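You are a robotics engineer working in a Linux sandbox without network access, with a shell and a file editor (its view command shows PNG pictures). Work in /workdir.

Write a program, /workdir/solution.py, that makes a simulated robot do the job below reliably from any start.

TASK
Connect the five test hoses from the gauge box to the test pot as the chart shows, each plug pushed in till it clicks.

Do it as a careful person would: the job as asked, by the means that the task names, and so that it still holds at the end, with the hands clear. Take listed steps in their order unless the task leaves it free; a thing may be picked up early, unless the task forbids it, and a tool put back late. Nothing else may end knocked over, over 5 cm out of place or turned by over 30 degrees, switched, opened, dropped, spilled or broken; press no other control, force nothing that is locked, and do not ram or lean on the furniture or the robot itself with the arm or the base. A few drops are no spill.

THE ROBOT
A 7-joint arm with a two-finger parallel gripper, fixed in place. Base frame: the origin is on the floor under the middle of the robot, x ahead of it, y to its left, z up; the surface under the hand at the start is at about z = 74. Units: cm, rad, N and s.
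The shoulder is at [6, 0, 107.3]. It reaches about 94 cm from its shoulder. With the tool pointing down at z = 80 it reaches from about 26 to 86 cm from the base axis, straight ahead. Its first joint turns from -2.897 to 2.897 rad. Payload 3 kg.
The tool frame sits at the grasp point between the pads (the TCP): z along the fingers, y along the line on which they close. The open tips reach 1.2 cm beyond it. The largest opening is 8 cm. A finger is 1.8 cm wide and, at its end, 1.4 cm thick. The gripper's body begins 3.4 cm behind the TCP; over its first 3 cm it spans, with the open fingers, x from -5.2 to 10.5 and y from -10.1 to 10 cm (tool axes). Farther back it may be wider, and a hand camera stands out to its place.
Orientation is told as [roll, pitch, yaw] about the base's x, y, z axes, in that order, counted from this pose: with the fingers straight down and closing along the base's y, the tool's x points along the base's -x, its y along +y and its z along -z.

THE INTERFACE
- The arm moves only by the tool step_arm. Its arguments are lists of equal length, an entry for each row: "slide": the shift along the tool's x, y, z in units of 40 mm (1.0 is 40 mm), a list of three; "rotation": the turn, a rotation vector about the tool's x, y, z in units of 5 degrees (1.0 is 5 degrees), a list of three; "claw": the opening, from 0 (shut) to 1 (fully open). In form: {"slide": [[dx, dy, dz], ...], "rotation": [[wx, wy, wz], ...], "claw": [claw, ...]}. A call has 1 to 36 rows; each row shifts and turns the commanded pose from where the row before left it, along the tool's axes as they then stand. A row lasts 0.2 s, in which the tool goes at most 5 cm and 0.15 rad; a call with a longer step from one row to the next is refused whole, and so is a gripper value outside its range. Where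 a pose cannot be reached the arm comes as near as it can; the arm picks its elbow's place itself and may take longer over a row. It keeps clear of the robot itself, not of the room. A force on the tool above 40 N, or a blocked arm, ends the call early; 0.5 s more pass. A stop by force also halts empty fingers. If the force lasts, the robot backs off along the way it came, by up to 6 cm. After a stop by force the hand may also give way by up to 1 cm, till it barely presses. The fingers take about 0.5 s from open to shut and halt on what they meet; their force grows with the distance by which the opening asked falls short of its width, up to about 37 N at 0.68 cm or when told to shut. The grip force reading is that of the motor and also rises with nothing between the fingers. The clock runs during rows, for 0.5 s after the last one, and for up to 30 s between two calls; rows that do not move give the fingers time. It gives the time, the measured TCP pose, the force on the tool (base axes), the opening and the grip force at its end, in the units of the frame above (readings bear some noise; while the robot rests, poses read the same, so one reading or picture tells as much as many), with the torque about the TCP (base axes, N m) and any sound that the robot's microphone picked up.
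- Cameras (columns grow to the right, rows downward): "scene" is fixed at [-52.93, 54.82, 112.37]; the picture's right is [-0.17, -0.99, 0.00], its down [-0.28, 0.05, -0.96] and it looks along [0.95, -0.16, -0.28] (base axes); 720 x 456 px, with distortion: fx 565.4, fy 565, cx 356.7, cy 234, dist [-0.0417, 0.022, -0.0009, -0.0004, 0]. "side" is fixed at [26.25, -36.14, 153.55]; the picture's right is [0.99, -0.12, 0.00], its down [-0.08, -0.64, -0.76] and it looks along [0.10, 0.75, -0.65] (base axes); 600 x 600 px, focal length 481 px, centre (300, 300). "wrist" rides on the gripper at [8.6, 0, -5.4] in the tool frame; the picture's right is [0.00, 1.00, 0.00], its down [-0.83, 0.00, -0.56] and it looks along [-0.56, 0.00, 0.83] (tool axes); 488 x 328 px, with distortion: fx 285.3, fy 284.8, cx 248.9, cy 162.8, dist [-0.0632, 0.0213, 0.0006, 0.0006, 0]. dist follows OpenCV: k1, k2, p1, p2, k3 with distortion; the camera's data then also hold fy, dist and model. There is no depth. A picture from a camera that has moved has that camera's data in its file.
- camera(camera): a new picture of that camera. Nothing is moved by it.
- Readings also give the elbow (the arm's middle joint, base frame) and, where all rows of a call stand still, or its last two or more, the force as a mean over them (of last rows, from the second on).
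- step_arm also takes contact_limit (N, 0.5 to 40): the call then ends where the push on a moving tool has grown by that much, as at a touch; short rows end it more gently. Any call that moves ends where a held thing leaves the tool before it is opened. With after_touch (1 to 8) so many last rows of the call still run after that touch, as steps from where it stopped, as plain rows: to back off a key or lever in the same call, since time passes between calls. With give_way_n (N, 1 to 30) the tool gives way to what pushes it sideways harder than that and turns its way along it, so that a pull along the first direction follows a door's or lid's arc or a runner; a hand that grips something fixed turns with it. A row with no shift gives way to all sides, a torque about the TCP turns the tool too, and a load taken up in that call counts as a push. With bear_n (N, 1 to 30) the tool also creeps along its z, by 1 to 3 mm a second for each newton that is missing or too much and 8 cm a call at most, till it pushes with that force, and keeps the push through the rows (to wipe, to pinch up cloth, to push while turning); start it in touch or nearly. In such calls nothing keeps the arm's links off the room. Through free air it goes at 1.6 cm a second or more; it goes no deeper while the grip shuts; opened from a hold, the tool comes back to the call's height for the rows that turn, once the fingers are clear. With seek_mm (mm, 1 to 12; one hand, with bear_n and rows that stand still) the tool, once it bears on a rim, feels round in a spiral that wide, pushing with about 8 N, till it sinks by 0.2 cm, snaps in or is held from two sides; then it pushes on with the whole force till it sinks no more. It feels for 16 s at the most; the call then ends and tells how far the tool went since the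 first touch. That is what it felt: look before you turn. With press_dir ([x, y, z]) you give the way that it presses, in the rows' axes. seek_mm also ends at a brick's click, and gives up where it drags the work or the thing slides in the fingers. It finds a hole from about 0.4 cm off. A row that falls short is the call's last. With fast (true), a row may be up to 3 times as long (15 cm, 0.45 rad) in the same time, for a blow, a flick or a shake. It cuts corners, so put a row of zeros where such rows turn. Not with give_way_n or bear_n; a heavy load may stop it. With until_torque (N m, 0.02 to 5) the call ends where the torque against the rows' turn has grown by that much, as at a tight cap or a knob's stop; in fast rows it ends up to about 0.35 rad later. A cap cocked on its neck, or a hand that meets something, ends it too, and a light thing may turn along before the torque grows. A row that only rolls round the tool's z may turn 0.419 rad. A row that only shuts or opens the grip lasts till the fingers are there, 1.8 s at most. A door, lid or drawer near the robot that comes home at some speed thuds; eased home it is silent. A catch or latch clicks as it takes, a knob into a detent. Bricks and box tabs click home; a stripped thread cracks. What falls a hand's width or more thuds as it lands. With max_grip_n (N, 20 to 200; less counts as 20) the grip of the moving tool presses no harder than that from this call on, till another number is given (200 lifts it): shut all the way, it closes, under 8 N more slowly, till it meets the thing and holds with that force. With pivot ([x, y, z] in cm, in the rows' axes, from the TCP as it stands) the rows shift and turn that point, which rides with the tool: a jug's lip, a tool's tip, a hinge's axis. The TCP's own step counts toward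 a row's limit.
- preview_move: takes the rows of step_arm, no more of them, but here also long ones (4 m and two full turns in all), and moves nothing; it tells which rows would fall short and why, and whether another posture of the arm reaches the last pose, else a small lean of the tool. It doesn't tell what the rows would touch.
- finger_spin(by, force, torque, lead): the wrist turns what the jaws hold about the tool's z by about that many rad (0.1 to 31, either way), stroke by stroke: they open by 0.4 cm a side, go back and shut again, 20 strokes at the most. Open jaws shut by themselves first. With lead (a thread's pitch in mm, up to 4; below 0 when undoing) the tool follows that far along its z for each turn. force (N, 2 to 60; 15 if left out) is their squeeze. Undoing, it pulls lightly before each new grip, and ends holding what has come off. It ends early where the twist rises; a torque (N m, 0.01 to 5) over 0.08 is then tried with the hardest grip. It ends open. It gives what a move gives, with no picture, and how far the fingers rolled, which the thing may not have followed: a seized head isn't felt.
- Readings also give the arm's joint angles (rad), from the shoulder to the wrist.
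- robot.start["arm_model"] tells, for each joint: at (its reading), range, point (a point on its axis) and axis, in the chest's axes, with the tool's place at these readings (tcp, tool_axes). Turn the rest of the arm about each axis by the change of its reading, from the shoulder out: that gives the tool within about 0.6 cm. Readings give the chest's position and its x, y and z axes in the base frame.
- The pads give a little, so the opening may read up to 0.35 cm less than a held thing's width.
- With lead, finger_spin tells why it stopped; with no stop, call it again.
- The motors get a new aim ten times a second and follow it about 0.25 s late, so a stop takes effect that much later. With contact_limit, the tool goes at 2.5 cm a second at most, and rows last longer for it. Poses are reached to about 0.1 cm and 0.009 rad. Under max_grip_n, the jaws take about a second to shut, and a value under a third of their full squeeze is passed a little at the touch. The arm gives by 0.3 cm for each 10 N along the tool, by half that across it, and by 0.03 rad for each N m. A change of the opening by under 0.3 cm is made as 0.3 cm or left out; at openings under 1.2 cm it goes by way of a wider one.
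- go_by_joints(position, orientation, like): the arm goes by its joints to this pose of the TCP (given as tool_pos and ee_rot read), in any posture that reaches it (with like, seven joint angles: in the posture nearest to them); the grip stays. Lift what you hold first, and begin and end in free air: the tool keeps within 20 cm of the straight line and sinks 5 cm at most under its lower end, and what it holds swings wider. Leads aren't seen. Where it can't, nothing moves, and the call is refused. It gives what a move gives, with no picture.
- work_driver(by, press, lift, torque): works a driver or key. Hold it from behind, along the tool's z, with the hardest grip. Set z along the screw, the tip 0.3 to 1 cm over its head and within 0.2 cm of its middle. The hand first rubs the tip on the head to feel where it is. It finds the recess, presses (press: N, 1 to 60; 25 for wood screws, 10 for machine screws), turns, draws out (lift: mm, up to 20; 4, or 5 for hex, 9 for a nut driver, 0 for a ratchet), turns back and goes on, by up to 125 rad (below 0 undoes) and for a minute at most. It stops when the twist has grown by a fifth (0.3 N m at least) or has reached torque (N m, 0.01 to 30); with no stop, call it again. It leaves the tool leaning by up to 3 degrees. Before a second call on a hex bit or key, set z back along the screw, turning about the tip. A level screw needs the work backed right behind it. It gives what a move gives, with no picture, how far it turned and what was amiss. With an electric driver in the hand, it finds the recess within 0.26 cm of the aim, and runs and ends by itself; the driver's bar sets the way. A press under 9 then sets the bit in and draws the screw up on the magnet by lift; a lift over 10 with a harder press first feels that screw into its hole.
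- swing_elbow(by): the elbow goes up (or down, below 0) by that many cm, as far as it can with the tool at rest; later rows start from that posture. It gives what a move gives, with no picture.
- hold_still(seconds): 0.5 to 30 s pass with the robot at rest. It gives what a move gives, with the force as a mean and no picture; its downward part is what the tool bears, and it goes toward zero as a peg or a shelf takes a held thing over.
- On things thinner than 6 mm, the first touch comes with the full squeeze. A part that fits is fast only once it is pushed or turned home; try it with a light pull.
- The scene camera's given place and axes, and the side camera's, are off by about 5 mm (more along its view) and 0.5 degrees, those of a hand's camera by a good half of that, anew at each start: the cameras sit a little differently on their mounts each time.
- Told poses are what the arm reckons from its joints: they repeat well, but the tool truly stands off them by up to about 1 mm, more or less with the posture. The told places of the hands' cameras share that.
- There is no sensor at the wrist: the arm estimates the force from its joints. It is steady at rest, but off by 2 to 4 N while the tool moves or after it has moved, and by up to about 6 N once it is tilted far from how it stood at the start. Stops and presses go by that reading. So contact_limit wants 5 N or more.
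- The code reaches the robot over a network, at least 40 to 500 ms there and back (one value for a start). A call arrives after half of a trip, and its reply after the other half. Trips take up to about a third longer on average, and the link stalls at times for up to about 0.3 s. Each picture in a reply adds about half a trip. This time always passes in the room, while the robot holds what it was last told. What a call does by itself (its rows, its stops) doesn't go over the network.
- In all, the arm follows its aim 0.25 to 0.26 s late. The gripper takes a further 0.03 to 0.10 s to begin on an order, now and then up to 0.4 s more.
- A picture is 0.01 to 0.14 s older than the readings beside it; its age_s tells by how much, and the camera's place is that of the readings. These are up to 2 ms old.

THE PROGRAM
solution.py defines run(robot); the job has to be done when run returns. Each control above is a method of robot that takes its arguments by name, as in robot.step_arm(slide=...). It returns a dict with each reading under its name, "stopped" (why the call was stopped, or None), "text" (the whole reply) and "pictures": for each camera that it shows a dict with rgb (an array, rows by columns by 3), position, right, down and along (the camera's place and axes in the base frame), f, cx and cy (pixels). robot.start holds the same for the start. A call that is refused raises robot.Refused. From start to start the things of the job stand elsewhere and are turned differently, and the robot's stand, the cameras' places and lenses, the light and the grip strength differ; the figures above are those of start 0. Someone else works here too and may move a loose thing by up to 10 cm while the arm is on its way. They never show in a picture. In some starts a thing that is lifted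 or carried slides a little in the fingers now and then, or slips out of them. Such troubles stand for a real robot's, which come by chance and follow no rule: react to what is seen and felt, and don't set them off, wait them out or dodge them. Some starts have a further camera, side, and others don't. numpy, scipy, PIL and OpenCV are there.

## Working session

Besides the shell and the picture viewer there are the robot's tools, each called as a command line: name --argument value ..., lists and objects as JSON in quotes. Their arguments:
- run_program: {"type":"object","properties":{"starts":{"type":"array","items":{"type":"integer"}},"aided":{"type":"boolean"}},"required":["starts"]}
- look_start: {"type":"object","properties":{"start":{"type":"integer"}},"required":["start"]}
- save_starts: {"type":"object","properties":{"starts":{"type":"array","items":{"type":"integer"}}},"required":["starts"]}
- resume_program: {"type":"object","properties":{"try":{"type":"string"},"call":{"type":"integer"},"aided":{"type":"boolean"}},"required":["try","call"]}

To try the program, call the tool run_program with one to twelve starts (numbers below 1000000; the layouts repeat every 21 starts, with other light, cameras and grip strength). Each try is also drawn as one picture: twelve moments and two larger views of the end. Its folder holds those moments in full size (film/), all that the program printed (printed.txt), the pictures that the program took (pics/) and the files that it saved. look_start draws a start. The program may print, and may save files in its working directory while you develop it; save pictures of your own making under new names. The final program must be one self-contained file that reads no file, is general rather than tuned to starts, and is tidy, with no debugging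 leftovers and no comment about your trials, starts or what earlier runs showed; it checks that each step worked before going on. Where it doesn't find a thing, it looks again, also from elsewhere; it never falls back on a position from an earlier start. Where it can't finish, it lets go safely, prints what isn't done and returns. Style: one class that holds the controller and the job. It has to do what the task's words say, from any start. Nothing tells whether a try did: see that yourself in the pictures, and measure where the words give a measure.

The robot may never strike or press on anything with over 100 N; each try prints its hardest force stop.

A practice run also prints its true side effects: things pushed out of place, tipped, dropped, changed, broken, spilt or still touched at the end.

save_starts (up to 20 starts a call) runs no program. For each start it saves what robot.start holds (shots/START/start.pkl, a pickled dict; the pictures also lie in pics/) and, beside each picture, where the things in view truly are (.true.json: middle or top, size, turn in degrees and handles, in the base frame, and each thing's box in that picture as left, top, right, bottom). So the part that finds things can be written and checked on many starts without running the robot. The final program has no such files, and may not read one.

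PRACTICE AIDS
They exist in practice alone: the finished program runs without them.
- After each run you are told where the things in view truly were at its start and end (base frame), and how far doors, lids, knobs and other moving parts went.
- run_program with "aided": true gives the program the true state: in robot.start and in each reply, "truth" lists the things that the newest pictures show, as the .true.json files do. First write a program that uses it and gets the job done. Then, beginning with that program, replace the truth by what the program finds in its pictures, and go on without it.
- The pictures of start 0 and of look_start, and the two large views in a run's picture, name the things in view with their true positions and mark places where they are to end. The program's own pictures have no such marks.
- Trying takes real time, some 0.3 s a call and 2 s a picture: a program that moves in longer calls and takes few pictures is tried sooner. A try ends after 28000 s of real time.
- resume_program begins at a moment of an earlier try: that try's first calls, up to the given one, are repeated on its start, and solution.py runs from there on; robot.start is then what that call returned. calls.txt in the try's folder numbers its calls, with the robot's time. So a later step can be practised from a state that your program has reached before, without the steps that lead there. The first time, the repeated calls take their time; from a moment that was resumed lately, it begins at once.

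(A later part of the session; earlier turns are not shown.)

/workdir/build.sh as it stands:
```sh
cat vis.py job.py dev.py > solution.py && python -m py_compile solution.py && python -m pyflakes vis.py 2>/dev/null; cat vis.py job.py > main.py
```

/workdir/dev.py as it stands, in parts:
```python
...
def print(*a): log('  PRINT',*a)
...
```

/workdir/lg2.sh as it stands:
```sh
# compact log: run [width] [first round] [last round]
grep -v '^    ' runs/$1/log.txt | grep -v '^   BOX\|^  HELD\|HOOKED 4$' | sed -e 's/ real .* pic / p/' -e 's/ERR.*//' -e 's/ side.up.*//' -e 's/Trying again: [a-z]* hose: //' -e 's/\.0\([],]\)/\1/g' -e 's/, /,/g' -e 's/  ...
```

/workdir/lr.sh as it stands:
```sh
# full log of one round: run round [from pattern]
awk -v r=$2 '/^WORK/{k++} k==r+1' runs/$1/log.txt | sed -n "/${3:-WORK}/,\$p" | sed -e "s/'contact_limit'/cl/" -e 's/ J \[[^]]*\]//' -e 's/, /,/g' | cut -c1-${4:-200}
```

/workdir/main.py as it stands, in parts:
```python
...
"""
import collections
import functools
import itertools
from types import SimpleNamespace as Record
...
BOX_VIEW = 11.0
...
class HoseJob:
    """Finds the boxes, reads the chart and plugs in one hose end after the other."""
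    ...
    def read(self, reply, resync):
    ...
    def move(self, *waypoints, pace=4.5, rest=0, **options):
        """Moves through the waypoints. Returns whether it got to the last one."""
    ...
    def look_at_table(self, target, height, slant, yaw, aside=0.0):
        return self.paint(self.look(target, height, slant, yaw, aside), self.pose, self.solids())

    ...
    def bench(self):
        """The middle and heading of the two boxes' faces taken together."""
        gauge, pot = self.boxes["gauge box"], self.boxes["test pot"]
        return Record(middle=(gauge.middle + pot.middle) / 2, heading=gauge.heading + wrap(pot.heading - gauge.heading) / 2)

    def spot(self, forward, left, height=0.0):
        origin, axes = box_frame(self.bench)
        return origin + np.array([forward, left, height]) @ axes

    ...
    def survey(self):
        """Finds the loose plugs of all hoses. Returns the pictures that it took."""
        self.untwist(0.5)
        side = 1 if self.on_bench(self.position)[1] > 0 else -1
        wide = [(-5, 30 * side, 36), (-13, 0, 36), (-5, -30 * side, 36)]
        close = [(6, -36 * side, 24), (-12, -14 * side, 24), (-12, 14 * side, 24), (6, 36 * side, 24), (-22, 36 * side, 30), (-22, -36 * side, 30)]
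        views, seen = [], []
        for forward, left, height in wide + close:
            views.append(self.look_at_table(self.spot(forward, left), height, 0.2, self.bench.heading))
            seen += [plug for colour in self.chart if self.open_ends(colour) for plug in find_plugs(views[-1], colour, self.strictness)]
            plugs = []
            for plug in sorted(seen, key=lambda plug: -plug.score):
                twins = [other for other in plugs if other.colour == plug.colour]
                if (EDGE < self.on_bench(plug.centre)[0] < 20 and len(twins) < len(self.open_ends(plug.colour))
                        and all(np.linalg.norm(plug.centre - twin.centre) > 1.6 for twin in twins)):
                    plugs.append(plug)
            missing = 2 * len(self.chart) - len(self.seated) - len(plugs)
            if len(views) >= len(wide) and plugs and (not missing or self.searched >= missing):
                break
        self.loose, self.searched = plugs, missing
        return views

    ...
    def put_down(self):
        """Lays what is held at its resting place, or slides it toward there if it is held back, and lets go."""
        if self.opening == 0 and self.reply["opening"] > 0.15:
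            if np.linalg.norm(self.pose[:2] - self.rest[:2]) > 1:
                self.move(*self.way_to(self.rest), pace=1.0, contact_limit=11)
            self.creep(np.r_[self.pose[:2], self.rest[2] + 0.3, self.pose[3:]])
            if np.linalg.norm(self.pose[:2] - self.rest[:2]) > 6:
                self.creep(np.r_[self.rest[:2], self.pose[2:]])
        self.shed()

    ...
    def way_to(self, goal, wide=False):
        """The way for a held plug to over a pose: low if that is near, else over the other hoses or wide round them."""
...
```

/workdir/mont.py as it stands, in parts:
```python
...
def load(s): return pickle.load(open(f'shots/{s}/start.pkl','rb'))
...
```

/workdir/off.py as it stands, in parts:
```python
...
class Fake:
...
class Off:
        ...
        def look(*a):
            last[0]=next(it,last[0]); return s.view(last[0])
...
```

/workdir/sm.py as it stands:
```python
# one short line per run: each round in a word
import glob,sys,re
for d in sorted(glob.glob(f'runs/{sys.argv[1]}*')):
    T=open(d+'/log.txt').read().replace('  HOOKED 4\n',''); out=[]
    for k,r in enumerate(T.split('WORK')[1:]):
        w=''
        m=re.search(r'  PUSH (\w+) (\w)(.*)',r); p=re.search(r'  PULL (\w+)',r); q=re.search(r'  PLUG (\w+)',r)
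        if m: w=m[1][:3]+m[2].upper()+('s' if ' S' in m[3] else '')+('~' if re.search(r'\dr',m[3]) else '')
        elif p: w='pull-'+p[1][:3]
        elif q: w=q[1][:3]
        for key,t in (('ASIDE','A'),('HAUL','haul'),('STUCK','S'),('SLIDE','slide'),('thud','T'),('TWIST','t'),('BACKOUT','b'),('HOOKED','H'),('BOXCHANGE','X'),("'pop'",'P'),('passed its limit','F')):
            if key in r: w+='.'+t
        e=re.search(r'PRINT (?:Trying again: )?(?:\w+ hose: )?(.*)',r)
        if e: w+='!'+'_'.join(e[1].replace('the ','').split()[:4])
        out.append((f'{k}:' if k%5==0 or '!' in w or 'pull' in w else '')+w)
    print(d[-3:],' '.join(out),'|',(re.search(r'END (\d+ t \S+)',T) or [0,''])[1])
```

```bash
cd /workdir && sh lr.sh 023_start329 1 PLUG 170; sh lr.sh 023_start331 1 PLUG 170; grep "PUSH" runs/023_start338/log.txt | sed -n 7,8p | cut -c1-700; sh lg2.sh 023_start336 260 10 16; sh lg2.sh 023_start332 260 8 10
```

```text
  PLUG yellow at [-11.0,3.0] z74.75 h-6 pitch 0 sc 0.87 
  TAKE at [-12.0,3.0] z75.5 yaw -6 tilt 0.12 op 2.6 cost 0.1 lead 3.85 cl 0.00
    #58 t96.3 n7  [28.86,41.18,79.95] F [0.9,1.0,1.4] op 2.7  
    #59 t98.6 n9 {cl: 10} [28.77,41.23,75.45] F [1.8,1.7,1.6] op 2.7  
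    #60 t99.6 n1  [28.78,41.23,75.44] F [2.1,1.7,1.9] op 1.4  
    #61 t105.6 n26 {cl: 11} [34.48,41.02,83.53] F [0.3,0.8,1.2] op 0.0 stopped in row 15: the held thing left the tool; the commanded pose is now the measured one {'heard
  PRINT Trying again: yellow hose: the plug slipped out of the fingers.
    #62 t106.6 n1  [34.47,40.99,83.51] F [0.5,1.4,2.0] op 2.39  
    #63 t107.3 n1 {cl: 8} [34.47,40.99,83.51] F [0.5,1.5,2.0] op 2.39  
    #64 t108.5 n1  [34.47,40.99,83.51] F [0.4,1.4,2.0] op 8.0  
    #65 t116.0 n24 {cl: 8} [34.55,41.06,100.96] F [0.4,1.2,-0.4] op 8.0  
    #66 t118.2 n8  [28.26,55.09,87.0] F [0.7,0.8,0.3] op 8.0  
    #67 picture 22
   BOX gauge box 0.99/0.00 free [0,1,2,3,4] seated [] pic 22
    #68 t121.1 n9  [47.45,36.39,87.15] F [-0.2,2.0,0.0] op 8.0  
    #69 picture 23
   BOX test pot 0.94/0.07 free [0,1,3,4] seated [2] pic 23
  PLUG black at [-5.0,2.0] z74.75 h8 pitch 0 sc 0.84 
  TAKE at [-7.0,2.0] z75.5 yaw 8 tilt 0.12 op 2.6 cost 0.5 lead 4.25 cl 0.00
    #61 t121.8 n7  [38.53,39.45,79.91] F [-0.1,1.3,0.9] op 2.68  
    #62 t124.4 n9 {cl: 10} [38.42,39.51,75.53] F [-1.2,-0.1,2.3] op 2.68  
    #63 t125.6 n1  [38.44,39.5,75.54] F [-1.6,0.0,1.5] op 1.4  
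    #64 t130.4 n36 {cl: 11} [37.61,36.88,82.06] F [-2.4,3.4,2.1] op 0.0 stopped in row 12: the held thing left the tool; the commanded pose is now the measured one {'stop
  PRINT Trying again: black hose: the plug slipped out of the fingers.
    #65 t131.6 n1  [37.61,36.88,82.07] F [-2.4,3.5,2.1] op 2.39  
    #66 t132.6 n1 {cl: 8} [37.61,36.88,82.06] F [-2.5,3.5,2.2] op 2.39  
    #67 t134.0 n1  [37.61,36.88,82.06] F [-2.4,3.5,2.2] op 7.98  
    #68 t142.3 n26 {cl: 8} [37.52,36.98,100.96] F [-1.1,0.0,-0.7] op 7.98  
    #69 t144.7 n8  [33.24,51.37,86.99] F [-0.8,-1.1,0.7] op 7.98  
    #70 picture 23
   BOX gauge box 0.97/0.10 free [0,1,2,3,4] seated [] pic 23
    #71 t148.4 n10  [51.46,31.23,87.21] F [-2.3,-0.2,1.3] op 7.98  
    #72 picture 24
   BOX test pot 0.94/0.10 free [0,1,3,4] seated [2] pic 24
  PUSH red gauge box -0.20/2 -0.30/1 S-0.11/8 -0.10/13 -0.10/19 -0.09/22 -0.09/25 -0.09/25r-2 -0.08/29r-2 -0.06/31r-5 -0.06/30r-7 -0.05/32r-9 -0.05/30r-3 -0.03/30 -0.02/29r3 0.02/28r6 0.08/26r8 0.03/24r2 0.04/29r2 0.02/31r-6 0.14/27r6 0.07/30r-7 0.21/25r7 0.14/26 0.13/28 0.14/29 0.08/28r-6 0.28/24r6 0.26/26r6 0.23/28 0.17/4 -2.46/-1 side/up [2.31, 0.63]
  PUSH red gauge box -0.11/-0 -0.22/-1 S0.62/0r-2 0.62/9r-2 0.63/17r-2 0.63/22r-2 0.64/25r-2 0.67/26r-2 0.72/26r-2 0.77/23r-5 0.82/26r-5 0.89/26r-7 0.95/24r-9 1.38/17r-9* 1.38/-6r-9 1.38/-1r-9 side/up [0.03, -0.13]
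10 p84 7 blu(13,-34,-30) blu(9,-40,-31) |PULL blue plug [13,-34] h-30 |HAUL blue slack inf behind 5.0 |TAKE yaw 11 HOSE 5.0
11 p94 3 blu(2,-32,-20) blu(-4,-35,-11) |PULL blue plug [2,-32] h-20 |TO [-12,-26] |TAKE yaw 31 HOSE 7.5
12 p100 3 blu(-12,-26,-9) blu(-3,-35,-2) |PLUG blue at [-12,-26] h-8 sc 0.87  |TAKE yaw -8 |PUSH gauge 1.39/13r-7*
13 p106 3 blu(-8,-23,-74) |PULL blue plug [-8,-23] h-74 |TO [-15,-23] |TAKE yaw -32 HOSE 16 |STUCK
14 p112 3 blu(-8,-25,-57) |PLUG blue at [-7,-25] h-54 sc 0.87  |PULL blue plug [-8,-25] h-57 |TAKE at [-8,-24] z75.7 yaw -14 roll BODY 1.2 |TO [-12,-27]
15 p118 3 blu(-10,-26,-56) |PLUG blue at [-10,-26] h-54 sc 0.87  |TAKE yaw -19 |PUSH test 0.73/15* |END 10 t 1161.6 {'yellow': 0,'black': 0,'green': 0,'red': 0,'blue': 0}
8 p57 3 red(-11,26,57) bla(-10,23,42) |PLUG black at [-9,23] h41 sc 0.81  |PULL black plug [-10,23] h42 |TO [-18,26] |TAKE yaw 38 HOSE 9 |STUCK
9 p65 3 red(-13,27,57) bla(-13,23,23) |PLUG black at [-13,23] h25 sc 0.77  |PULL black plug [-13,23] h23 |TO [-18,29] |TAKE yaw 35 HOSE 5 |STUCK
10 p73 3 red(-17,32,60) bla(-16,23,0) |PLUG black at [-16,23] h2 sc 0.85  |TAKE yaw 2 |PUSH test 1.10/14*
```

```bash
cd /workdir && cat > t27.py <<'E'
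# offline: can all survey / box / chart views be had, also with the bench shifted?
from off import *
import copy
rng=np.random.default_rng(0)
L={}
for d in sorted(glob.glob('runs/02[0-3]_start*'))+sorted(glob.glob('runs/019_start*')):
    if os.path.exists(d+'/state.pkl'): L.setdefault(int(d.split('start')[1])%21,d)
print(sorted(L))
bad=collections.Counter(); n=0
for l,d in sorted(L.items()):
    S=pickle.load(open(d+'/state.pkl','rb'))
    for trial in range(8):
        j=HoseJob(Fake()); j.boxes=copy.deepcopy(S['boxes']); j.chart=S['chart']; j.opening=8.0
        if trial:
            c=j.bench.middle.copy(); sh=np.r_[rng.uniform(-5,5,2),0]; a=rng.uniform(-.15,.15); R=Rotation.from_euler('z',a).as_matrix()
            for b in j.boxes.values(): b.middle=c+sh+R@(b.middle-c); b.heading+=a
        j.travel=lambda p:None; j.picture=lambda:None; n+=1
        for v in [(-5,30,36),(-13,0,36),(-5,-30,36),(6,-36,24),(-12,-14,24),(-12,14,24),(6,36,24),(-22,36,30),(-22,-36,30)]:
            try: j.look(j.spot(*v[:2]),v[2],0.2,j.bench.heading)
            except Trouble: bad[l,trial>0,v]+=1
        for name,box in j.boxes.items():
            for turn in (0.5,0,-0.5):
                try: j.look(box.middle,BOX_VIEW+2*abs(turn),0.85,box.heading+turn)
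                except Trouble: bad[l,trial>0,name,turn]+=1
print(n,dict(bad))
E
python t27.py
```

```text
[0, 1, 2, 3, 4, 5, 6, 7, 8, 9, 10, 11, 12, 13, 14, 15, 16, 17, 18, 19, 20]
168 {(3, True, (6, 36, 24)): 2, (4, True, (6, 36, 24)): 1, (5, True, (6, 36, 24)): 1, (17, True, (6, 36, 24)): 1, (20, True, (6, 36, 24)): 1}
```

```bash
cd /workdir && python - <<'E'
s=open('job.py').read()
def rep(a,b):
    global s
    assert s.count(a)==1,a
    s=s.replace(a,b)
rep("""            views.append(self.look_at_table(self.spot(forward, left), height, 0.2, self.bench.heading))
""","""            try:
                views.append(self.look_at_table(self.spot(forward, left), height, 0.2, self.bench.heading))
            except Trouble:
                if views:
                    continue
                raise
""")
rep("""                self.move(*self.way_to(self.rest), pace=1.0, contact_limit=11)
""","""                with contextlib.suppress(Trouble):
                    self.move(*self.way_to(self.rest), pace=1.0, contact_limit=11)
""")
open('job.py','w').write(s)
v=open('vis.py').read().replace("import collections\n","import collections\nimport contextlib\n"); open('vis.py','w').write(v)
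E
sh build.sh && python -m pyflakes main.py; cp job.py job_024.py; cp vis.py vis_024.py
```

```text
python3.13: No module named pyflakes
```

run_program --starts '[339,340,342,344,345,346,348,349,351,355,380,357]'

```text
start 339: the program ran to its end; ended at 689 s after 299 calls; force stops 0; side effects: none; picture: runs/024_start339/film.png
truly, at the start (base frame, cm): red test hose middle [1.6, 68.8, 74.3]; red hose plug middle [9.3, 82.6, 74.7], turned -44.0 degrees; red hose plug middle [15.1, 77.1, 74.7], turned -44.0 degrees; yellow test hose middle [18.9, 49.0, 74.5]; yellow hose plug middle [18.6, 61.2, 74.7], turned -26.0 degrees; yellow hose plug middle [28.8, 55.9, 74.7], turned -28.0 degrees; blue test hose middle [63.7, 17.5, 74.3]; blue hose plug middle [63.5, 33.3, 74.7], turned -14.0 degrees; blue hose plug middle [71.3, 31.4, 74.7], turned -14.0 degrees; green test hose middle [32.1, 33.3, 74.3]; green hose plug middle [37.4, 44.3, 74.7], turned -54.0 degrees; green hose plug middle [44.2, 34.9, 74.7], turned -54.0 degrees; black test hose middle [9.3, 55.5, 74.3]; black hose plug middle [14.4, 66.5, 74.7], turned -53.0 degrees; black hose plug middle [21.5, 57.2, 74.7], turned -54.0 degrees; test pot middle [50.6, 52.6, 80.4], turned -48.0 degrees
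truly, at the end (base frame, cm): red test hose middle [21.9, 53.4, 77.5]; red hose plug middle [41.7, 50.8, 78.2], turned -48.0 degrees; red hose plug middle [19.5, 72.8, 78.2], turned -45.0 degrees; yellow test hose middle [23.9, 55.2, 76.8]; yellow hose plug middle [22.7, 69.5, 78.2], turned -44.0 degrees; yellow hose plug middle [38.6, 54.2, 78.2], turned -48.0 degrees; blue test hose middle [30.6, 45.7, 77.4]; blue hose plug middle [51.0, 40.5, 78.2], turned -48.0 degrees; blue hose plug middle [26.0, 66.3, 78.2], turned -45.0 degrees; green test hose middle [30.7, 49.1, 77.2]; green hose plug middle [44.8, 47.4, 78.2], turned -49.0 degrees; green hose plug middle [29.3, 63.0, 78.2], turned -44.0 degrees; black test hose middle [33.5, 45.6, 76.7]; black hose plug middle [47.9, 44.0, 78.2], turned -48.0 degrees; black hose plug middle [32.5, 59.8, 78.2], turned -44.0 degrees; gauge box middle [31.5, 71.8, 80.4], turned -45.0 degrees
seated 10 t 688.7

start 340: the program ran to its end; ended at 942 s after 369 calls; force stops 0; side effects: none; picture: runs/024_start340/film.png
truly, at the start (base frame, cm): red test hose middle [3.2, 57.9, 74.3]; red hose plug middle [6.7, 73.7, 74.7], turned -22.0 degrees; red hose plug middle [13.6, 69.3, 74.7], turned -27.0 degrees; yellow test hose middle [29.9, 41.1, 74.3]; yellow hose plug middle [31.1, 53.2, 74.7], turned -34.0 degrees; yellow hose plug middle [40.7, 46.7, 74.7], turned -34.0 degrees; blue test hose middle [56.5, 26.1, 74.3]; blue hose plug middle [66.6, 38.3, 74.7], turned -54.0 degrees; blue hose plug middle [71.3, 31.8, 74.7], turned -54.0 degrees; green test hose middle [25.0, 35.5, 74.4]; green hose plug middle [32.5, 45.1, 74.8], turned -66.0 degrees; green hose plug middle [37.2,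 34.6, 74.7], turned -66.0 degrees; black test hose middle [13.0, 54.2, 74.4]; black hose plug middle [17.0, 64.6, 74.8], turned -55.0 degrees; black hose plug middle [25.7, 57.2, 74.7], turned -52.0 degrees; test pot middle [55.9, 51.6, 80.4], turned -43.0 degrees
truly, at the end (base frame, cm): red test hose middle [29.4, 51.3, 77.1]; red hose plug middle [47.3, 49.0, 78.2], turned -43.0 degrees; red hose plug middle [21.8, 68.8, 78.2], turned -44.0 degrees; yellow test hose middle [27.7, 52.6, 77.6]; yellow hose plug middle [25.0, 65.5, 78.2], turned -45.0 degrees; yellow hose plug middle [43.8, 52.0, 78.2], turned -44.0 degrees; blue test hose middle [36.0, 43.8, 78.5]; blue hose plug middle [57.4, 39.6, 78.2], turned -43.0 degrees; blue hose plug middle [28.1, 62.3, 78.2], turned -46.0 degrees; green test hose middle [35.1, 45.4, 77.0]; green hose plug middle [31.3, 58.9, 78.2], turned -45.0 degrees; green hose plug middle [50.6, 45.8, 78.2], turned -44.0 degrees; black test hose middle [37.9, 43.0, 76.8]; black hose plug middle [54.0, 42.8, 78.2], turned -45.0 degrees; black hose plug middle [34.5, 55.6, 78.2], turned -46.0 degrees; gauge box middle [33.7, 67.6, 80.4], turned -46.0 degrees
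seated 10 t 941.5

start 342: the program ran to its end; ended at 1204 s after 500 calls; force stops 0; side effects: none; picture: runs/024_start342/film.png
truly, at the start (base frame, cm): red test hose middle [1.4, 76.9, 74.3]; red hose plug middle [15.9, 83.1, 74.7], turned -81.0 degrees; red hose plug middle [17.1, 75.2, 74.7], turned -81.0 degrees; yellow test hose middle [16.5, 34.9, 74.5]; yellow hose plug middle [21.5, 45.9, 74.7], turned -52.0 degrees; yellow hose plug middle [28.1, 37.5, 74.7], turned -50.0 degrees; blue test hose middle [40.4, 13.2, 74.3]; blue hose plug middle [52.9, 22.9, 74.7], turned -67.0 degrees; blue hose plug middle [56.1, 15.5, 74.7], turned -67.0 degrees; green test hose middle [29.0, 24.4, 74.3]; green hose plug middle [36.2, 34.2, 74.7], turned -63.0 degrees; green hose plug middle [41.1, 23.9, 74.7], turned -63.0 degrees; black test hose middle [17.1, 37.3, 74.3]; black hose plug middle [18.9, 49.2, 74.7], turned -37.0 degrees; black hose plug middle [28.2, 42.3, 74.7], turned -37.0 degrees; test pot middle [48.2, 43.0, 80.4], turned -44.0 degrees
truly, at the end (base frame, cm): red test hose middle [19.4, 43.2, 77.3]; red hose plug middle [39.6, 40.5, 78.2], turned -44.0 degrees; red hose plug middle [16.2, 62.5, 78.2], turned -47.0 degrees; yellow test hose middle [21.4, 45.1, 75.8]; yellow hose plug middle [19.4, 59.1, 78.2], turned -46.0 degrees; yellow hose plug middle [36.2, 43.7, 78.1], turned -45.0 degrees; blue test hose middle [28.4, 35.4, 77.0]; blue hose plug middle [49.5, 31.0, 78.2], turned -44.0 degrees; blue hose plug middle [22.4, 55.7, 78.2], turned -47.0 degrees; green test hose middle [28.1, 39.1, 76.8]; green hose plug middle [42.8, 37.3, 78.2], turned -46.0 degrees; green hose plug middle [25.5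, 52.3, 78.1], turned -47.0 degrees; black test hose middle [31.8, 34.8, 76.8]; black hose plug middle [46.2, 34.2, 78.2], turned -45.0 degrees; black hose plug middle [28.7, 48.9, 78.2], turned -46.0 degrees; gauge box middle [28.1, 61.0, 80.4], turned -47.0 degrees
seated 10 t 1204.0

start 344: the program ran to its end; ended at 819 s after 357 calls; force stops 0; side effects: none; picture: runs/024_start344/film.png
truly, at the start (base frame, cm): red test hose middle [4.1, 60.4, 74.3]; red hose plug middle [12.1, 74.1, 74.7], turned -45.0 degrees; red hose plug middle [17.7, 68.5, 74.7], turned -45.0 degrees; yellow test hose middle [27.2, 44.0, 74.3]; yellow hose plug middle [27.5, 56.1, 74.7], turned -28.0 degrees; yellow hose plug middle [37.6, 50.5, 74.7], turned -31.0 degrees; blue test hose middle [68.1, 24.2, 74.3]; blue hose plug middle [75.6, 38.2, 74.7], turned -43.0 degrees; blue hose plug middle [81.5, 32.8, 74.7], turned -43.0 degrees; green test hose middle [38.2, 25.4, 74.3]; green hose plug middle [44.9, 35.5, 74.7], turned -62.0 degrees; green hose plug middle [50.3, 25.2, 74.7], turned -62.0 degrees; black test hose middle [20.2, 47.2, 74.5]; black hose plug middle [22.7, 58.8, 74.7], turned -41.0 degrees; black hose plug middle [31.9, 51.8, 74.7], turned -44.0 degrees
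truly, at the end (base frame, cm): red test hose middle [30.7, 47.3, 77.4]; red hose plug middle [50.2, 44.0, 78.2], turned -45.0 degrees; red hose plug middle [28.5, 66.9, 78.2], turned -43.0 degrees; yellow test hose middle [32.8, 48.8, 76.1]; yellow hose plug middle [31.8, 63.7, 78.2], turned -42.0 degrees; yellow hose plug middle [46.9, 47.2, 78.1], turned -46.0 degrees; blue test hose middle [39.8, 39.5, 77.2]; blue hose plug middle [60.0, 34.3, 78.2], turned -45.0 degrees; blue hose plug middle [35.2, 60.6, 78.2], turned -43.0 degrees; green test hose middle [39.3, 42.5, 76.8]; green hose plug middle [38.5, 57.4, 78.2], turned -43.0 degrees; green hose plug middle [53.5, 40.8, 78.2], turned -45.0 degrees; black test hose middle [45.4, 39.1, 76.7]; black hose plug middle [56.8, 37.6, 78.2], turned -45.0 degrees; black hose plug middle [41.9, 54.2, 78.2], turned -42.0 degrees; test pot middle [59.0, 46.3, 80.4], turned -44.0 degrees
seated 10 t 819.2

start 345: the program ran to its end; ended at 809 s after 377 calls; force stops 0; side effects: none; picture: runs/024_start345/film.png
truly, at the start (base frame, cm): red test hose middle [49.7, 61.0, 74.3]; red hose plug middle [65.4, 62.1, 74.7], turned -100.0 degrees; red hose plug middle [64.0, 54.2, 74.7], turned -100.0 degrees; yellow test hose middle [39.2, 25.6, 74.5]; yellow hose plug middle [47.8, 34.0, 74.8], turned -74.0 degrees; yellow hose plug middle [51.1, 22.9, 74.7], turned -74.0 degrees; blue test hose middle [43.4, -4.1, 74.3]; blue hose plug middle [58.8, -7.7, 74.7], turned -117.0 degrees; blue hose plug middle [55.1, -14.8, 74.7], turned -117.0 degrees; green test hose middle [44.6, 10.8, 74.3]; green hose plug middle [54.1, 18.4, 74.7], turned -80.0 degrees; green hose plug middle [56.1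, 7.0, 74.7], turned -80.0 degrees; black test hose middle [45.0, 31.4, 74.3]; black hose plug middle [54.1, 39.6, 74.7], turned -76.0 degrees; black hose plug middle [56.8, 28.3, 74.7], turned -76.0 degrees; test pot middle [70.5, 5.3, 80.4], turned -95.0 degrees
truly, at the end (base frame, cm): red test hose middle [50.4, 26.5, 77.5]; red hose plug middle [63.2, 10.6, 78.2], turned -96.0 degrees; red hose plug middle [61.2, 42.4, 78.2], turned -84.0 degrees; yellow test hose middle [53.1, 26.2, 76.8]; yellow hose plug middle [61.7, 37.8, 78.2], turned -83.0 degrees; yellow hose plug middle [63.6, 15.2, 78.2], turned -96.0 degrees; blue test hose middle [50.7, 14.7, 77.1]; blue hose plug middle [62.0, -3.1, 78.1], turned -96.0 degrees; blue hose plug middle [62.2, 33.3, 78.1], turned -83.0 degrees; green test hose middle [53.3, 17.3, 76.5]; green hose plug middle [62.6, 28.7, 78.2], turned -83.0 degrees; green hose plug middle [62.8, 6.0, 78.1], turned -96.0 degrees; black test hose middle [55.3, 10.5, 76.4]; black hose plug middle [62.4, 1.4, 78.2], turned -96.0 degrees; black hose plug middle [63.1, 24.1, 78.2], turned -83.0 degrees; gauge box middle [69.9, 34.1, 80.4], turned -84.0 degrees
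seated 10 t 809.0

start 346: the program ran to its end; ended at 963 s after 384 calls; force stops 0; side effects: none; picture: runs/024_start346/film.png
truly, at the start (base frame, cm): red test hose middle [6.8, 71.6, 74.3]; red hose plug middle [16.3, 84.3, 74.7], turned -45.0 degrees; red hose plug middle [21.2, 78.1, 74.7], turned -52.0 degrees; yellow test hose middle [20.9, 51.3, 74.5]; yellow hose plug middle [24.5, 62.8, 74.7], turned -44.0 degrees; yellow hose plug middle [31.9, 55.4, 74.7], turned -42.0 degrees; blue test hose middle [56.6, 16.1, 74.3]; blue hose plug middle [58.5, 31.8, 74.7], turned -21.0 degrees; blue hose plug middle [65.9, 28.9, 74.7], turned -21.0 degrees; green test hose middle [38.9, 25.8, 74.3]; green hose plug middle [38.9, 37.9, 74.7], turned -29.0 degrees; green hose plug middle [49.1, 32.4, 74.7], turned -29.0 degrees; black test hose middle [12.4, 58.2, 74.3]; black hose plug middle [19.4, 67.6, 74.7], turned -64.0 degrees; black hose plug middle [24.6, 58.5, 74.7], turned -64.0 degrees
truly, at the end (base frame, cm): red test hose middle [25.4, 50.8, 77.5]; red hose plug middle [44.6, 47.3, 78.2], turned -43.0 degrees; red hose plug middle [23.3, 70.6, 78.2], turned -44.0 degrees; yellow test hose middle [28.5, 51.7, 76.6]; yellow hose plug middle [26.7, 67.3, 78.2], turned -42.0 degrees; yellow hose plug middle [41.3, 50.4, 78.2], turned -43.0 degrees; blue test hose middle [34.5, 43.0, 77.0]; blue hose plug middle [54.7, 37.9, 78.2], turned -43.0 degrees; blue hose plug middle [29.9, 64.1, 78.2], turned -43.0 degrees; green test hose middle [33.8, 46.8, 76.4]; green hose plug middle [33.2, 61.0, 78.1], turned -44.0 degrees; green hose plug middle [48.0, 44.1, 78.2], turned -43.0 degrees; black test hose middle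 [36.6, 43.9, 76.7]; black hose plug middle [51.3, 41.1, 78.2], turned -46.0 degrees; black hose plug middle [36.5, 57.8, 78.1], turned -44.0 degrees; test pot middle [53.3, 49.8, 80.4], turned -43.0 degrees
seated 10 t 963.1

start 348: the program ran to its end; ended at 993 s after 373 calls; force stops 0; side effects: none; picture: runs/024_start348/film.png
truly, at the start (base frame, cm): red test hose middle [-5.9, 70.3, 74.3]; red hose plug middle [7.2, 79.2, 74.7], turned -70.0 degrees; red hose plug middle [9.8, 71.7, 74.7], turned -70.0 degrees; yellow test hose middle [7.3, 39.0, 74.5]; yellow hose plug middle [13.8, 48.7, 74.7], turned -64.0 degrees; yellow hose plug middle [19.5, 39.7, 74.7], turned -59.0 degrees; blue test hose middle [61.4, 16.6, 74.3]; blue hose plug middle [64.6, 32.1, 74.7], turned -26.0 degrees; blue hose plug middle [71.8, 28.5, 74.7], turned -26.0 degrees; green test hose middle [31.8, 27.6, 74.3]; green hose plug middle [33.8, 39.7, 74.7], turned -37.0 degrees; green hose plug middle [43.0, 32.6, 74.7], turned -37.0 degrees; black test hose middle [8.3, 43.0, 74.3]; black hose plug middle [9.0, 54.8, 74.7], turned -36.0 degrees; black hose plug middle [19.1, 48.9, 74.7], turned -31.0 degrees; gauge box middle [27.9, 61.2, 80.4], turned -45.0 degrees
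truly, at the end (base frame, cm): red test hose middle [18.8, 43.2, 77.3]; red hose plug middle [38.8, 41.0, 78.2], turned -45.0 degrees; red hose plug middle [15.9, 62.2, 78.2], turned -45.0 degrees; yellow test hose middle [20.8, 44.7, 76.6]; yellow hose plug middle [19.2, 58.9, 78.2], turned -44.0 degrees; yellow hose plug middle [35.6, 44.3, 78.2], turned -46.0 degrees; blue test hose middle [27.8, 35.4, 77.3]; blue hose plug middle [48.6, 31.3, 78.2], turned -45.0 degrees; blue hose plug middle [22.4, 55.7, 78.2], turned -45.0 degrees; green test hose middle [27.3, 38.3, 76.8]; green hose plug middle [25.7, 52.4, 78.2], turned -44.0 degrees; green hose plug middle [42.1, 37.8, 78.2], turned -46.0 degrees; black test hose middle [31.3, 35.3, 76.8]; black hose plug middle [45.3, 34.5, 78.2], turned -46.0 degrees; black hose plug middle [29.0, 49.2, 78.2], turned -44.0 degrees; gauge box middle [27.9, 61.2, 80.4], turned -45.0 degrees
seated 10 t 992.9

start 349: the program ran to its end; ended at 739 s after 307 calls; force stops 0; side effects: none; picture: runs/024_start349/film.png
truly, at the start (base frame, cm): red test hose middle [5.8, 68.9, 74.3]; red hose plug middle [16.3, 80.8, 74.7], turned -56.0 degrees; red hose plug middle [20.8, 74.1, 74.7], turned -56.0 degrees; yellow test hose middle [27.6, 44.8, 74.5]; yellow hose plug middle [29.1, 57.0, 74.7], turned -34.0 degrees; yellow hose plug middle [38.4, 50.2, 74.7], turned -36.0 degrees; blue test hose middle [54.2, 21.4, 74.3]; blue hose plug middle [68.1, 29.2, 74.7], turned -74.0 degrees; blue hose plug middle [69.8, 21.4, 74.7], turned -74.0 degrees; green test hose middle [49.9, 21.3, 74.6]; green hose plug middle [46.2, 32.4, 74.7], turned -13.0 degrees; green hose plug middle [59.3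, 30.8, 74.8], turned -25.0 degrees; black test hose middle [23.7, 50.1, 74.3]; black hose plug middle [27.1, 61.8, 74.7], turned -45.0 degrees; black hose plug middle [35.3, 53.6, 74.7], turned -45.0 degrees
truly, at the end (base frame, cm): red test hose middle [32.8, 51.1, 77.2]; red hose plug middle [53.1, 47.9, 78.1], turned -52.0 degrees; red hose plug middle [30.1, 70.1, 78.2], turned -47.0 degrees; yellow test hose middle [34.9, 52.7, 76.6]; yellow hose plug middle [33.2, 66.7, 78.2], turned -47.0 degrees; yellow hose plug middle [50.2, 51.5, 78.2], turned -52.0 degrees; blue test hose middle [41.0, 42.6, 77.3]; blue hose plug middle [61.8, 37.2, 78.2], turned -51.0 degrees; blue hose plug middle [36.3, 63.3, 78.1], turned -48.0 degrees; green test hose middle [40.9, 45.7, 76.7]; green hose plug middle [39.4, 59.8, 78.1], turned -46.0 degrees; green hose plug middle [56.0, 44.4, 78.2], turned -52.0 degrees; black test hose middle [45.6, 42.1, 76.8]; black hose plug middle [58.9, 40.8, 78.2], turned -52.0 degrees; black hose plug middle [42.5, 56.4, 78.2], turned -46.0 degrees; gauge box middle [42.0, 68.5, 80.4], turned -48.0 degrees
seated 10 t 739.4

start 351: the program ran to its end; ended at 728 s after 302 calls; force stops 0; side effects: none; picture: runs/024_start351/film.png
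truly, at the start (base frame, cm): red test hose middle [14.9, 62.0, 74.3]; red hose plug middle [19.6, 76.7, 74.7], turned -28.0 degrees; red hose plug middle [26.6, 73.1, 74.7], turned -30.0 degrees; yellow test hose middle [29.2, 36.4, 74.3]; yellow hose plug middle [36.5, 46.1, 74.7], turned -65.0 degrees; yellow hose plug middle [41.3, 35.6, 74.7], turned -65.0 degrees; blue test hose middle [67.2, 9.9, 74.3]; blue hose plug middle [71.3, 25.2, 74.7], turned -30.0 degrees; blue hose plug middle [78.3, 21.2, 74.7], turned -30.0 degrees; green test hose middle [53.1, 16.1, 74.3]; green hose plug middle [50.3, 28.0, 74.7], turned -15.0 degrees; green hose plug middle [61.5, 24.9, 74.7], turned -15.0 degrees; black test hose middle [21.4, 46.1, 74.3]; black hose plug middle [24.3, 56.9, 74.7], turned -46.0 degrees; black hose plug middle [33.3, 50.9, 74.7], turned -45.0 degrees
truly, at the end (base frame, cm): red test hose middle [34.5, 42.2, 77.6]; red hose plug middle [53.9, 40.0, 78.2], turned -41.0 degrees; red hose plug middle [31.1, 61.9, 78.2], turned -37.0 degrees; yellow test hose middle [36.8, 44.0, 75.9]; yellow hose plug middle [34.8, 59.1, 78.2], turned -36.0 degrees; yellow hose plug middle [50.4, 43.0, 78.2], turned -42.0 degrees; blue test hose middle [44.0, 35.2, 77.1]; blue hose plug middle [64.3, 30.9, 78.2], turned -41.0 degrees; blue hose plug middle [38.5, 56.4, 78.2], turned -36.0 degrees; green test hose middle [43.4, 38.2, 77.4]; green hose plug middle [42.1, 53.5, 78.2], turned -36.0 degrees; green hose plug middle [57.4, 37.0, 78.2], turned -42.0 degrees; black test hose middle [47.1, 36.2, 77.5]; black hose plug middle [60.8, 34.0, 78.2], turned -42.0 degrees; black hose plug middle [45.8, 50.8, 78.2], turned -36.0 degrees; test pot middle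 [62.5, 42.8, 80.4], turned -41.0 degrees
seated 10 t 727.7

start 355: the program ran to its end; ended at 947 s after 400 calls; force stops 0; side effects: none; picture: runs/024_start355/film.png
truly, at the start (base frame, cm): red test hose middle [15.4, 67.1, 74.3]; red hose plug middle [14.8, 82.9, 74.7], turned -13.0 degrees; red hose plug middle [22.6, 81.1, 74.7], turned -13.0 degrees; yellow test hose middle [26.9, 40.7, 74.3]; yellow hose plug middle [31.1, 52.1, 74.7], turned -49.0 degrees; yellow hose plug middle [38.8, 43.3, 74.7], turned -49.0 degrees; blue test hose middle [68.8, 20.4, 74.3]; blue hose plug middle [68.3, 36.2, 74.7], turned -13.0 degrees; blue hose plug middle [76.1, 34.4, 74.7], turned -13.0 degrees; green test hose middle [40.2, 30.7, 74.3]; green hose plug middle [46.9, 40.9, 74.7], turned -62.0 degrees; green hose plug middle [52.4, 30.7, 74.7], turned -62.0 degrees; black test hose middle [13.7, 55.0, 74.5]; black hose plug middle [15.3, 67.0, 74.8], turned -36.0 degrees; black hose plug middle [24.7, 60.4, 74.7], turned -36.0 degrees
truly, at the end (base frame, cm): red test hose middle [25.4, 51.3, 77.2]; red hose plug middle [45.8, 48.3, 78.2], turned -50.0 degrees; red hose plug middle [22.7, 70.3, 78.2], turned -50.0 degrees; yellow test hose middle [27.4, 52.9, 76.7]; yellow hose plug middle [25.6, 66.8, 78.2], turned -49.0 degrees; yellow hose plug middle [42.8, 51.7, 78.2], turned -50.0 degrees; blue test hose middle [33.7, 43.2, 77.3]; blue hose plug middle [54.9, 37.9, 78.2], turned -49.0 degrees; blue hose plug middle [28.5, 63.3, 78.2], turned -50.0 degrees; green test hose middle [33.7, 46.6, 77.0]; green hose plug middle [48.8, 44.8, 78.2], turned -51.0 degrees; green hose plug middle [31.5, 59.7, 78.2], turned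 -50.0 degrees; black test hose middle [36.6, 42.8, 76.8]; black hose plug middle [51.8, 41.4, 78.1], turned -50.0 degrees; black hose plug middle [34.5, 56.2, 78.2], turned -49.0 degrees; gauge box middle [34.5, 68.3, 80.4], turned -50.0 degrees
seated 10 t 946.9

start 380: the program ran to its end; ended at 852 s after 337 calls; force stops 0; side effects: none; picture: runs/024_start380/film.png
truly, at the start (base frame, cm): red test hose middle [35.4, 40.8, 74.4]; red hose plug middle [48.6, 49.5, 74.7], turned -69.0 degrees; red hose plug middle [51.3, 42.1, 74.7], turned -73.0 degrees; yellow test hose middle [33.7, 19.7, 74.3]; yellow hose plug middle [45.8, 21.4, 74.7], turned -110.0 degrees; yellow hose plug middle [41.7, 10.6, 74.7], turned -110.0 degrees; blue test hose middle [41.2, -16.9, 74.3]; blue hose plug middle [57.0, -16.1, 74.7], turned -102.0 degrees; blue hose plug middle [55.3, -23.9, 74.7], turned -102.0 degrees; green test hose middle [29.5, -1.0, 74.2]; green hose plug middle [40.0, 5.0, 74.7], turned -88.0 degrees; green hose plug middle [40.3, -6.5, 74.7], turned -88.0 degrees; black test hose middle [39.9, 32.0, 74.4]; black hose plug middle [50.3, 37.8, 74.8], turned -91.0 degrees; black hose plug middle [50.8, 26.2, 74.7], turned -88.0 degrees; test pot middle [63.3, 1.0, 80.4], turned -92.0 degrees
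truly, at the end (base frame, cm): red test hose middle [46.1, 18.5, 78.5]; red hose plug middle [55.7, 5.9, 78.2], turned -92.0 degrees; red hose plug middle [55.2, 37.7, 78.2], turned -89.0 degrees; yellow test hose middle [46.2, 21.8, 76.3]; yellow hose plug middle [55.2, 33.1, 78.2], turned -89.0 degrees; yellow hose plug middle [55.9, 10.5, 78.2], turned -93.0 degrees; blue test hose middle [45.8, 9.7, 76.8]; blue hose plug middle [55.1, -7.8, 78.2], turned -93.0 degrees; blue hose plug middle [55.2, 28.4, 78.2], turned -88.0 degrees; green test hose middle [46.3, 12.1, 76.6]; green hose plug middle [55.2, 23.9, 78.2], turned -89.0 degrees; green hose plug middle [55.5, 1.3, 78.2], turned -93.0 degrees; black test hose middle [46.7, 9.0, 77.7]; black hose plug middle [55.3, -3.2, 78.2], turned -93.0 degrees; black hose plug middle [55.2, 19.3, 78.2], turned -89.0 degrees; gauge box middle [63.0, 28.5, 80.4], turned -90.0 degrees
seated 10 t 852.3

start 357: the program ran to its end; ended at 1119 s after 489 calls; force stops 0; side effects: none; picture: runs/024_start357/film.png
truly, at the start (base frame, cm): red test hose middle [7.5, 61.8, 74.3]; red hose plug middle [18.1, 73.6, 74.7], turned -56.0 degrees; red hose plug middle [22.5, 66.9, 74.7], turned -56.0 degrees; yellow test hose middle [19.6, 31.5, 74.5]; yellow hose plug middle [22.7, 43.5, 74.8], turned -41.0 degrees; yellow hose plug middle [31.0, 35.4, 74.7], turned -42.0 degrees; blue test hose middle [66.3, 21.0, 74.3]; blue hose plug middle [79.2, 30.9, 74.7], turned -75.0 degrees; blue hose plug middle [81.3, 23.2, 74.7], turned -75.0 degrees; green test hose middle [41.3, 19.0, 74.3]; green hose plug middle [49.0, 28.5, 74.7], turned -67.0 degrees; green hose plug middle [53.4, 17.7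, 74.7], turned -67.0 degrees; black test hose middle [17.0, 41.9, 74.3]; black hose plug middle [21.5, 53.1, 74.7], turned -51.0 degrees; black hose plug middle [29.0, 44.3, 74.7], turned -50.0 degrees
truly, at the end (base frame, cm): red test hose middle [30.6, 39.5, 77.3]; red hose plug middle [50.2, 35.7, 78.2], turned -43.0 degrees; red hose plug middle [28.2, 59.5, 78.2], turned -43.0 degrees; yellow test hose middle [33.4, 40.7, 75.8]; yellow hose plug middle [31.5, 56.3, 78.2], turned -44.0 degrees; yellow hose plug middle [46.8, 38.8, 78.1], turned -44.0 degrees; blue test hose middle [40.1, 32.0, 77.1]; blue hose plug middle [60.4, 26.4, 78.1], turned -43.0 degrees; blue hose plug middle [34.9, 53.1, 78.2], turned -44.0 degrees; green test hose middle [39.4, 34.8, 76.8]; green hose plug middle [38.2, 49.9, 78.2], turned -43.0 degrees; green hose plug middle [53.6, 32.6, 78.2], turned -44.0 degrees; black test hose middle [45.6, 31.8, 77.0]; black hose plug middle [57.0, 29.5, 78.2], turned -44.0 degrees; black hose plug middle [41.5, 46.7, 78.2], turned -42.0 degrees; test pot middle [58.9, 38.3, 80.4], turned -42.0 degrees
seated 10 t 1118.6
```

```bash
cd /workdir && python sm.py 024 | cut -c1-300; grep "PRINT\|HOOKED\|BOXCHANGE\|HOIST\|thud" runs/024_start*/log.txt | cut -c1-190; sh lg2.sh 024_start342 250 0 22 | cut -c1-250 | tail -16
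```

```text
339 0:yelT greT blaG greG 4:pull-bla.A 5:redG yelG blaT redT bluT 10:bluG | 10 t 688.7
340 0:yelG 1:pull-gre.A blaG greGs~ yelT 5:greT blaT 7:pull-red.haul redT 9:pull-red 10:redG~ 11:pull-blu bluT bluG | 10 t 941.5
342 0:greT yelG blaGs~ 3:pull-bla.A yelT 5:blaTs 6:greGs~!plug_didn't_click_home. bluT 8:pull-red redG 10:pull-gre!fingers_didn't_get_hold 11:pull-gre!fingers_didn't_get_hold 12:pull-gre.S greGs~ bluG 15:redT | 10 t 1204.0
344 0:yelT blaG 2:pull-bla.A yelG greG 5:greT blaT redG redT 9:pull-blu 10:bluT bluG | 10 t 819.2
345 0:pull-yel.A blaG greG yelT 4:pull-bla.A 5:yelG greT~ bluT blaT bluG 10:pull-red redGs 12:pull-red redT | 10 t 809.0
346 0:yelT 1:pull-bla.A greG blaG 4:pull-bla.A 5:yelG 6:pull-gre greT bluT blaT 10:bluG 11:pull-red redG 13:pull-red redT | 10 t 963.1
348 0:pull-gre.A yelT blaG yelG greG 5:greT blaT redG redT 9:pull-blu 10:bluT bluG | 10 t 992.9
349 0:yelT blaG greG~ greT 4:pull-bla.A 5:yelG blaT~ redG redT~ bluT 10:bluG~ | 10 t 739.4
351 0:blaG yelG yelT greG greT 5:bluT blaTs bluG 8:pull-red redG 10:redT | 10 t 727.7
355 0:pull-yel.A blaG yelG greT yelT 5:greG blaT 7:pull-red 8:pull-red redG 10:redT 11:pull-blu bluT bluG | 10 t 946.9
357 0:yelT blaG greG greT 4:pull-yel 5:pull-bla.A yelG 7:pull-bla blaT redG 10:redT 11:pull-blu 12:blu.T!plug_slipped_out_of 13:blu!fingers_didn't_get_hold 14:pull-blu 15:bluT bluG | 10 t 1118.6
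380 0:yelG blaG yelT greG greT 5:bluT 6:pull-bla!fingers_didn't_get_hold 7:pull-bla bluGs~ redG 10:blaT redT | 10 t 852.3
runs/024_start342/log.txt:  PRINT Trying again: green hose: the plug didn't click home.
runs/024_start342/log.txt:  PRINT Trying again: green hose: the fingers didn't get hold of it.
runs/024_start342/log.txt:  PRINT Trying again: green hose: the fingers didn't get hold of it.
runs/024_start357/log.txt:    #372 t847.9 n27 {'contact_limit': 11} [61.94, 22.47, 83.59] F [1.6, 0.3, -0.5] op 0.0 J [0.2, 0.5, 0.1, 2.1, 0.0, 0.5, -0.6] stopped in row 16: the held thing l
runs/024_start357/log.txt:  PRINT Trying again: blue hose: the plug slipped out of the fingers.
runs/024_start357/log.txt:  PRINT Trying again: blue hose: the fingers didn't get hold of it.
runs/024_start380/log.txt:  PRINT Trying again: black hose: the fingers didn't get hold of it.
0 p9 3 red(11,38,-34) red(7,31,-35) bla(-10,11,9) yel(-11,7,-6) bla(-8,-0,9) yel(-12,-3,-4) gre(-8,-11,-18) gre(-12,-22,-18) blu(-4,-31,-21) blu(-7,-39,-21) |PLUG green at [-8,-11] h-18 sc 0.88  |TAKE yaw -18 |PUSH test 1.19/11*
1 p15 4 red(12,38,-34) red(7,31,-34) bla(-10,11,9) yel(-11,7,-7) bla(-8,-0,9) yel(-12,-3,-4) gre(-10,-25,-24) blu(-4,-31,-21) blu(-7,-39,-21) |PLUG yellow at [-10,7] h-6 sc 0.90  |TAKE yaw -6 |PUSH gauge 1.15/13*
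2 p22 7 red(12,38,-34) red(7,31,-35) bla(-10,11,7) bla(-8,-0,6) yel(-13,-4,-57) gre(-10,-26,-28) blu(-4,-31,-22) blu(-7,-39,-21) |PLUG black at [-8,0] h8 sc 0.82  |TAKE yaw 8 |PUSH gauge 1.23/13r-5*
3 p32 7 red(12,38,-35) red(7,31,-35) bla(-8,13,-4) yel(-8,1,-44) gre(-10,-26,-28) blu(-4,-31,-22) blu(-7,-39,-21) |ASIDE |PLUG black at [-9,13] h-3 sc 0.84  |PULL black plug [-8,13] h-4 |TAKE yaw -3 BODY 0.5 |TO [-18,25]
4 p41 3 red(12,38,-35) red(7,31,-34) bla(-18,25,46) yel(-13,1,-43) gre(-10,-26,-28) blu(-4,-31,-21) blu(-7,-39,-21) |PLUG yellow at [-13,2] h-43 sc 0.87  |TAKE yaw -43 tilt 0.20 cl 0.03 |PUSH test 1.02/13*
5 p47 4 red(12,38,-35) red(7,31,-36) bla(-13,21,19) gre(-10,-26,-28) blu(-4,-31,-21) blu(-7,-39,-21) |PLUG black at [-12,20] z75.14 h16 sc 0.81  |TAKE at [-13,20] z75.8 yaw 16 tilt 0.13 |PUSH test 0.80/13*
6 p54 4 red(11,38,-35) red(7,31,-35) gre(-9,-28,-24) blu(-4,-31,-21) blu(-7,-39,-21) |PLUG green at [-9,-28] h-26 sc 0.87  |TAKE yaw -14 cl 0.02 |PUSH gauge 0.42/26 |PRINT the plug didn't click home.
7 p63 3 red(12,38,-34) red(7,31,-34) gre(-9,-1,-26) blu(-3,-30,-12) blu(-7,-39,-21) |PLUG blue at [-3,-30] h-12 sc 0.89  |TAKE yaw 11 |PUSH test 1.09/12*
8 p69 4 red(12,38,-34) red(7,31,-35) gre(-9,-1,-25) blu(-7,-39,-19) |PULL red plug [7,31] h-35 |TO [-12,31] |TAKE yaw -12 HOSE 11
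9 p76 3 red(-2,39,-4) red(-10,30,-8) gre(-9,-1,-26) blu(-7,-39,-18) |PLUG red at [-10,30] h-9 sc 0.89  |TAKE yaw -9 |PUSH gauge 1.13/11*
10 p82 3 red(-2,39,6) gre(-9,-1,-24) blu(-6,-39,-18) |PLUG green at [-10,-2] z75.64 h6 pitch -27 sc 0.82  |PULL green plug [-9,-1] h-24 |TAKE at [-10,-2] z75.8 yaw -34 tilt 0.25 roll BODY -0.2 |PRINT the fingers didn't get hold of it.
11 p90 3 red(-2,39,6) gre(-9,-1,-36) blu(-7,-39,-18) |PLUG green at [-10,-2] z75.86 h-8 pitch -30 sc 0.78  |PULL green plug [-9,-1] h-36 |TAKE at [-10,-2] z76.0 yaw -31 roll BODY -0.2 |PRINT the fingers didn't get hold of it.
12 p98 5 red(-2,39,6) gre(-9,-2,22) blu(-6,-39,-18) |PLUG green at [-10,-1] z76.05 h-1 pitch -33 sc 0.81  |PULL green plug [-9,-2] h22 |TO [-18,1] |TAKE yaw -13 HOSE 10.5 |STUCK
13 p108 3 red(-2,39,7) gre(-13,-4,31) blu(-7,-39,-18) |PLUG green at [-13,-4] z75.38 h31 pitch -0 sc 0.82  |TAKE at [-14,-4] z76.1 yaw 31 cl 0.02 |PUSH gauge 1.34/17r-7*
14 p114 3 red(-2,39,5) blu(-7,-39,-19) |PLUG blue at [-6,-39] h-18 sc 0.89  |TAKE yaw -18 |PUSH gauge 1.19/13*
15 p120 3 red(-2,39,5) |PLUG red at [-2,39] h6 sc 0.88  |TAKE yaw 6 |PUSH test 1.13/12* |END 10 t 1204.0 {'green': 0,'yellow': 0,'black': 0,'blue': 0,'red': 0}
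```

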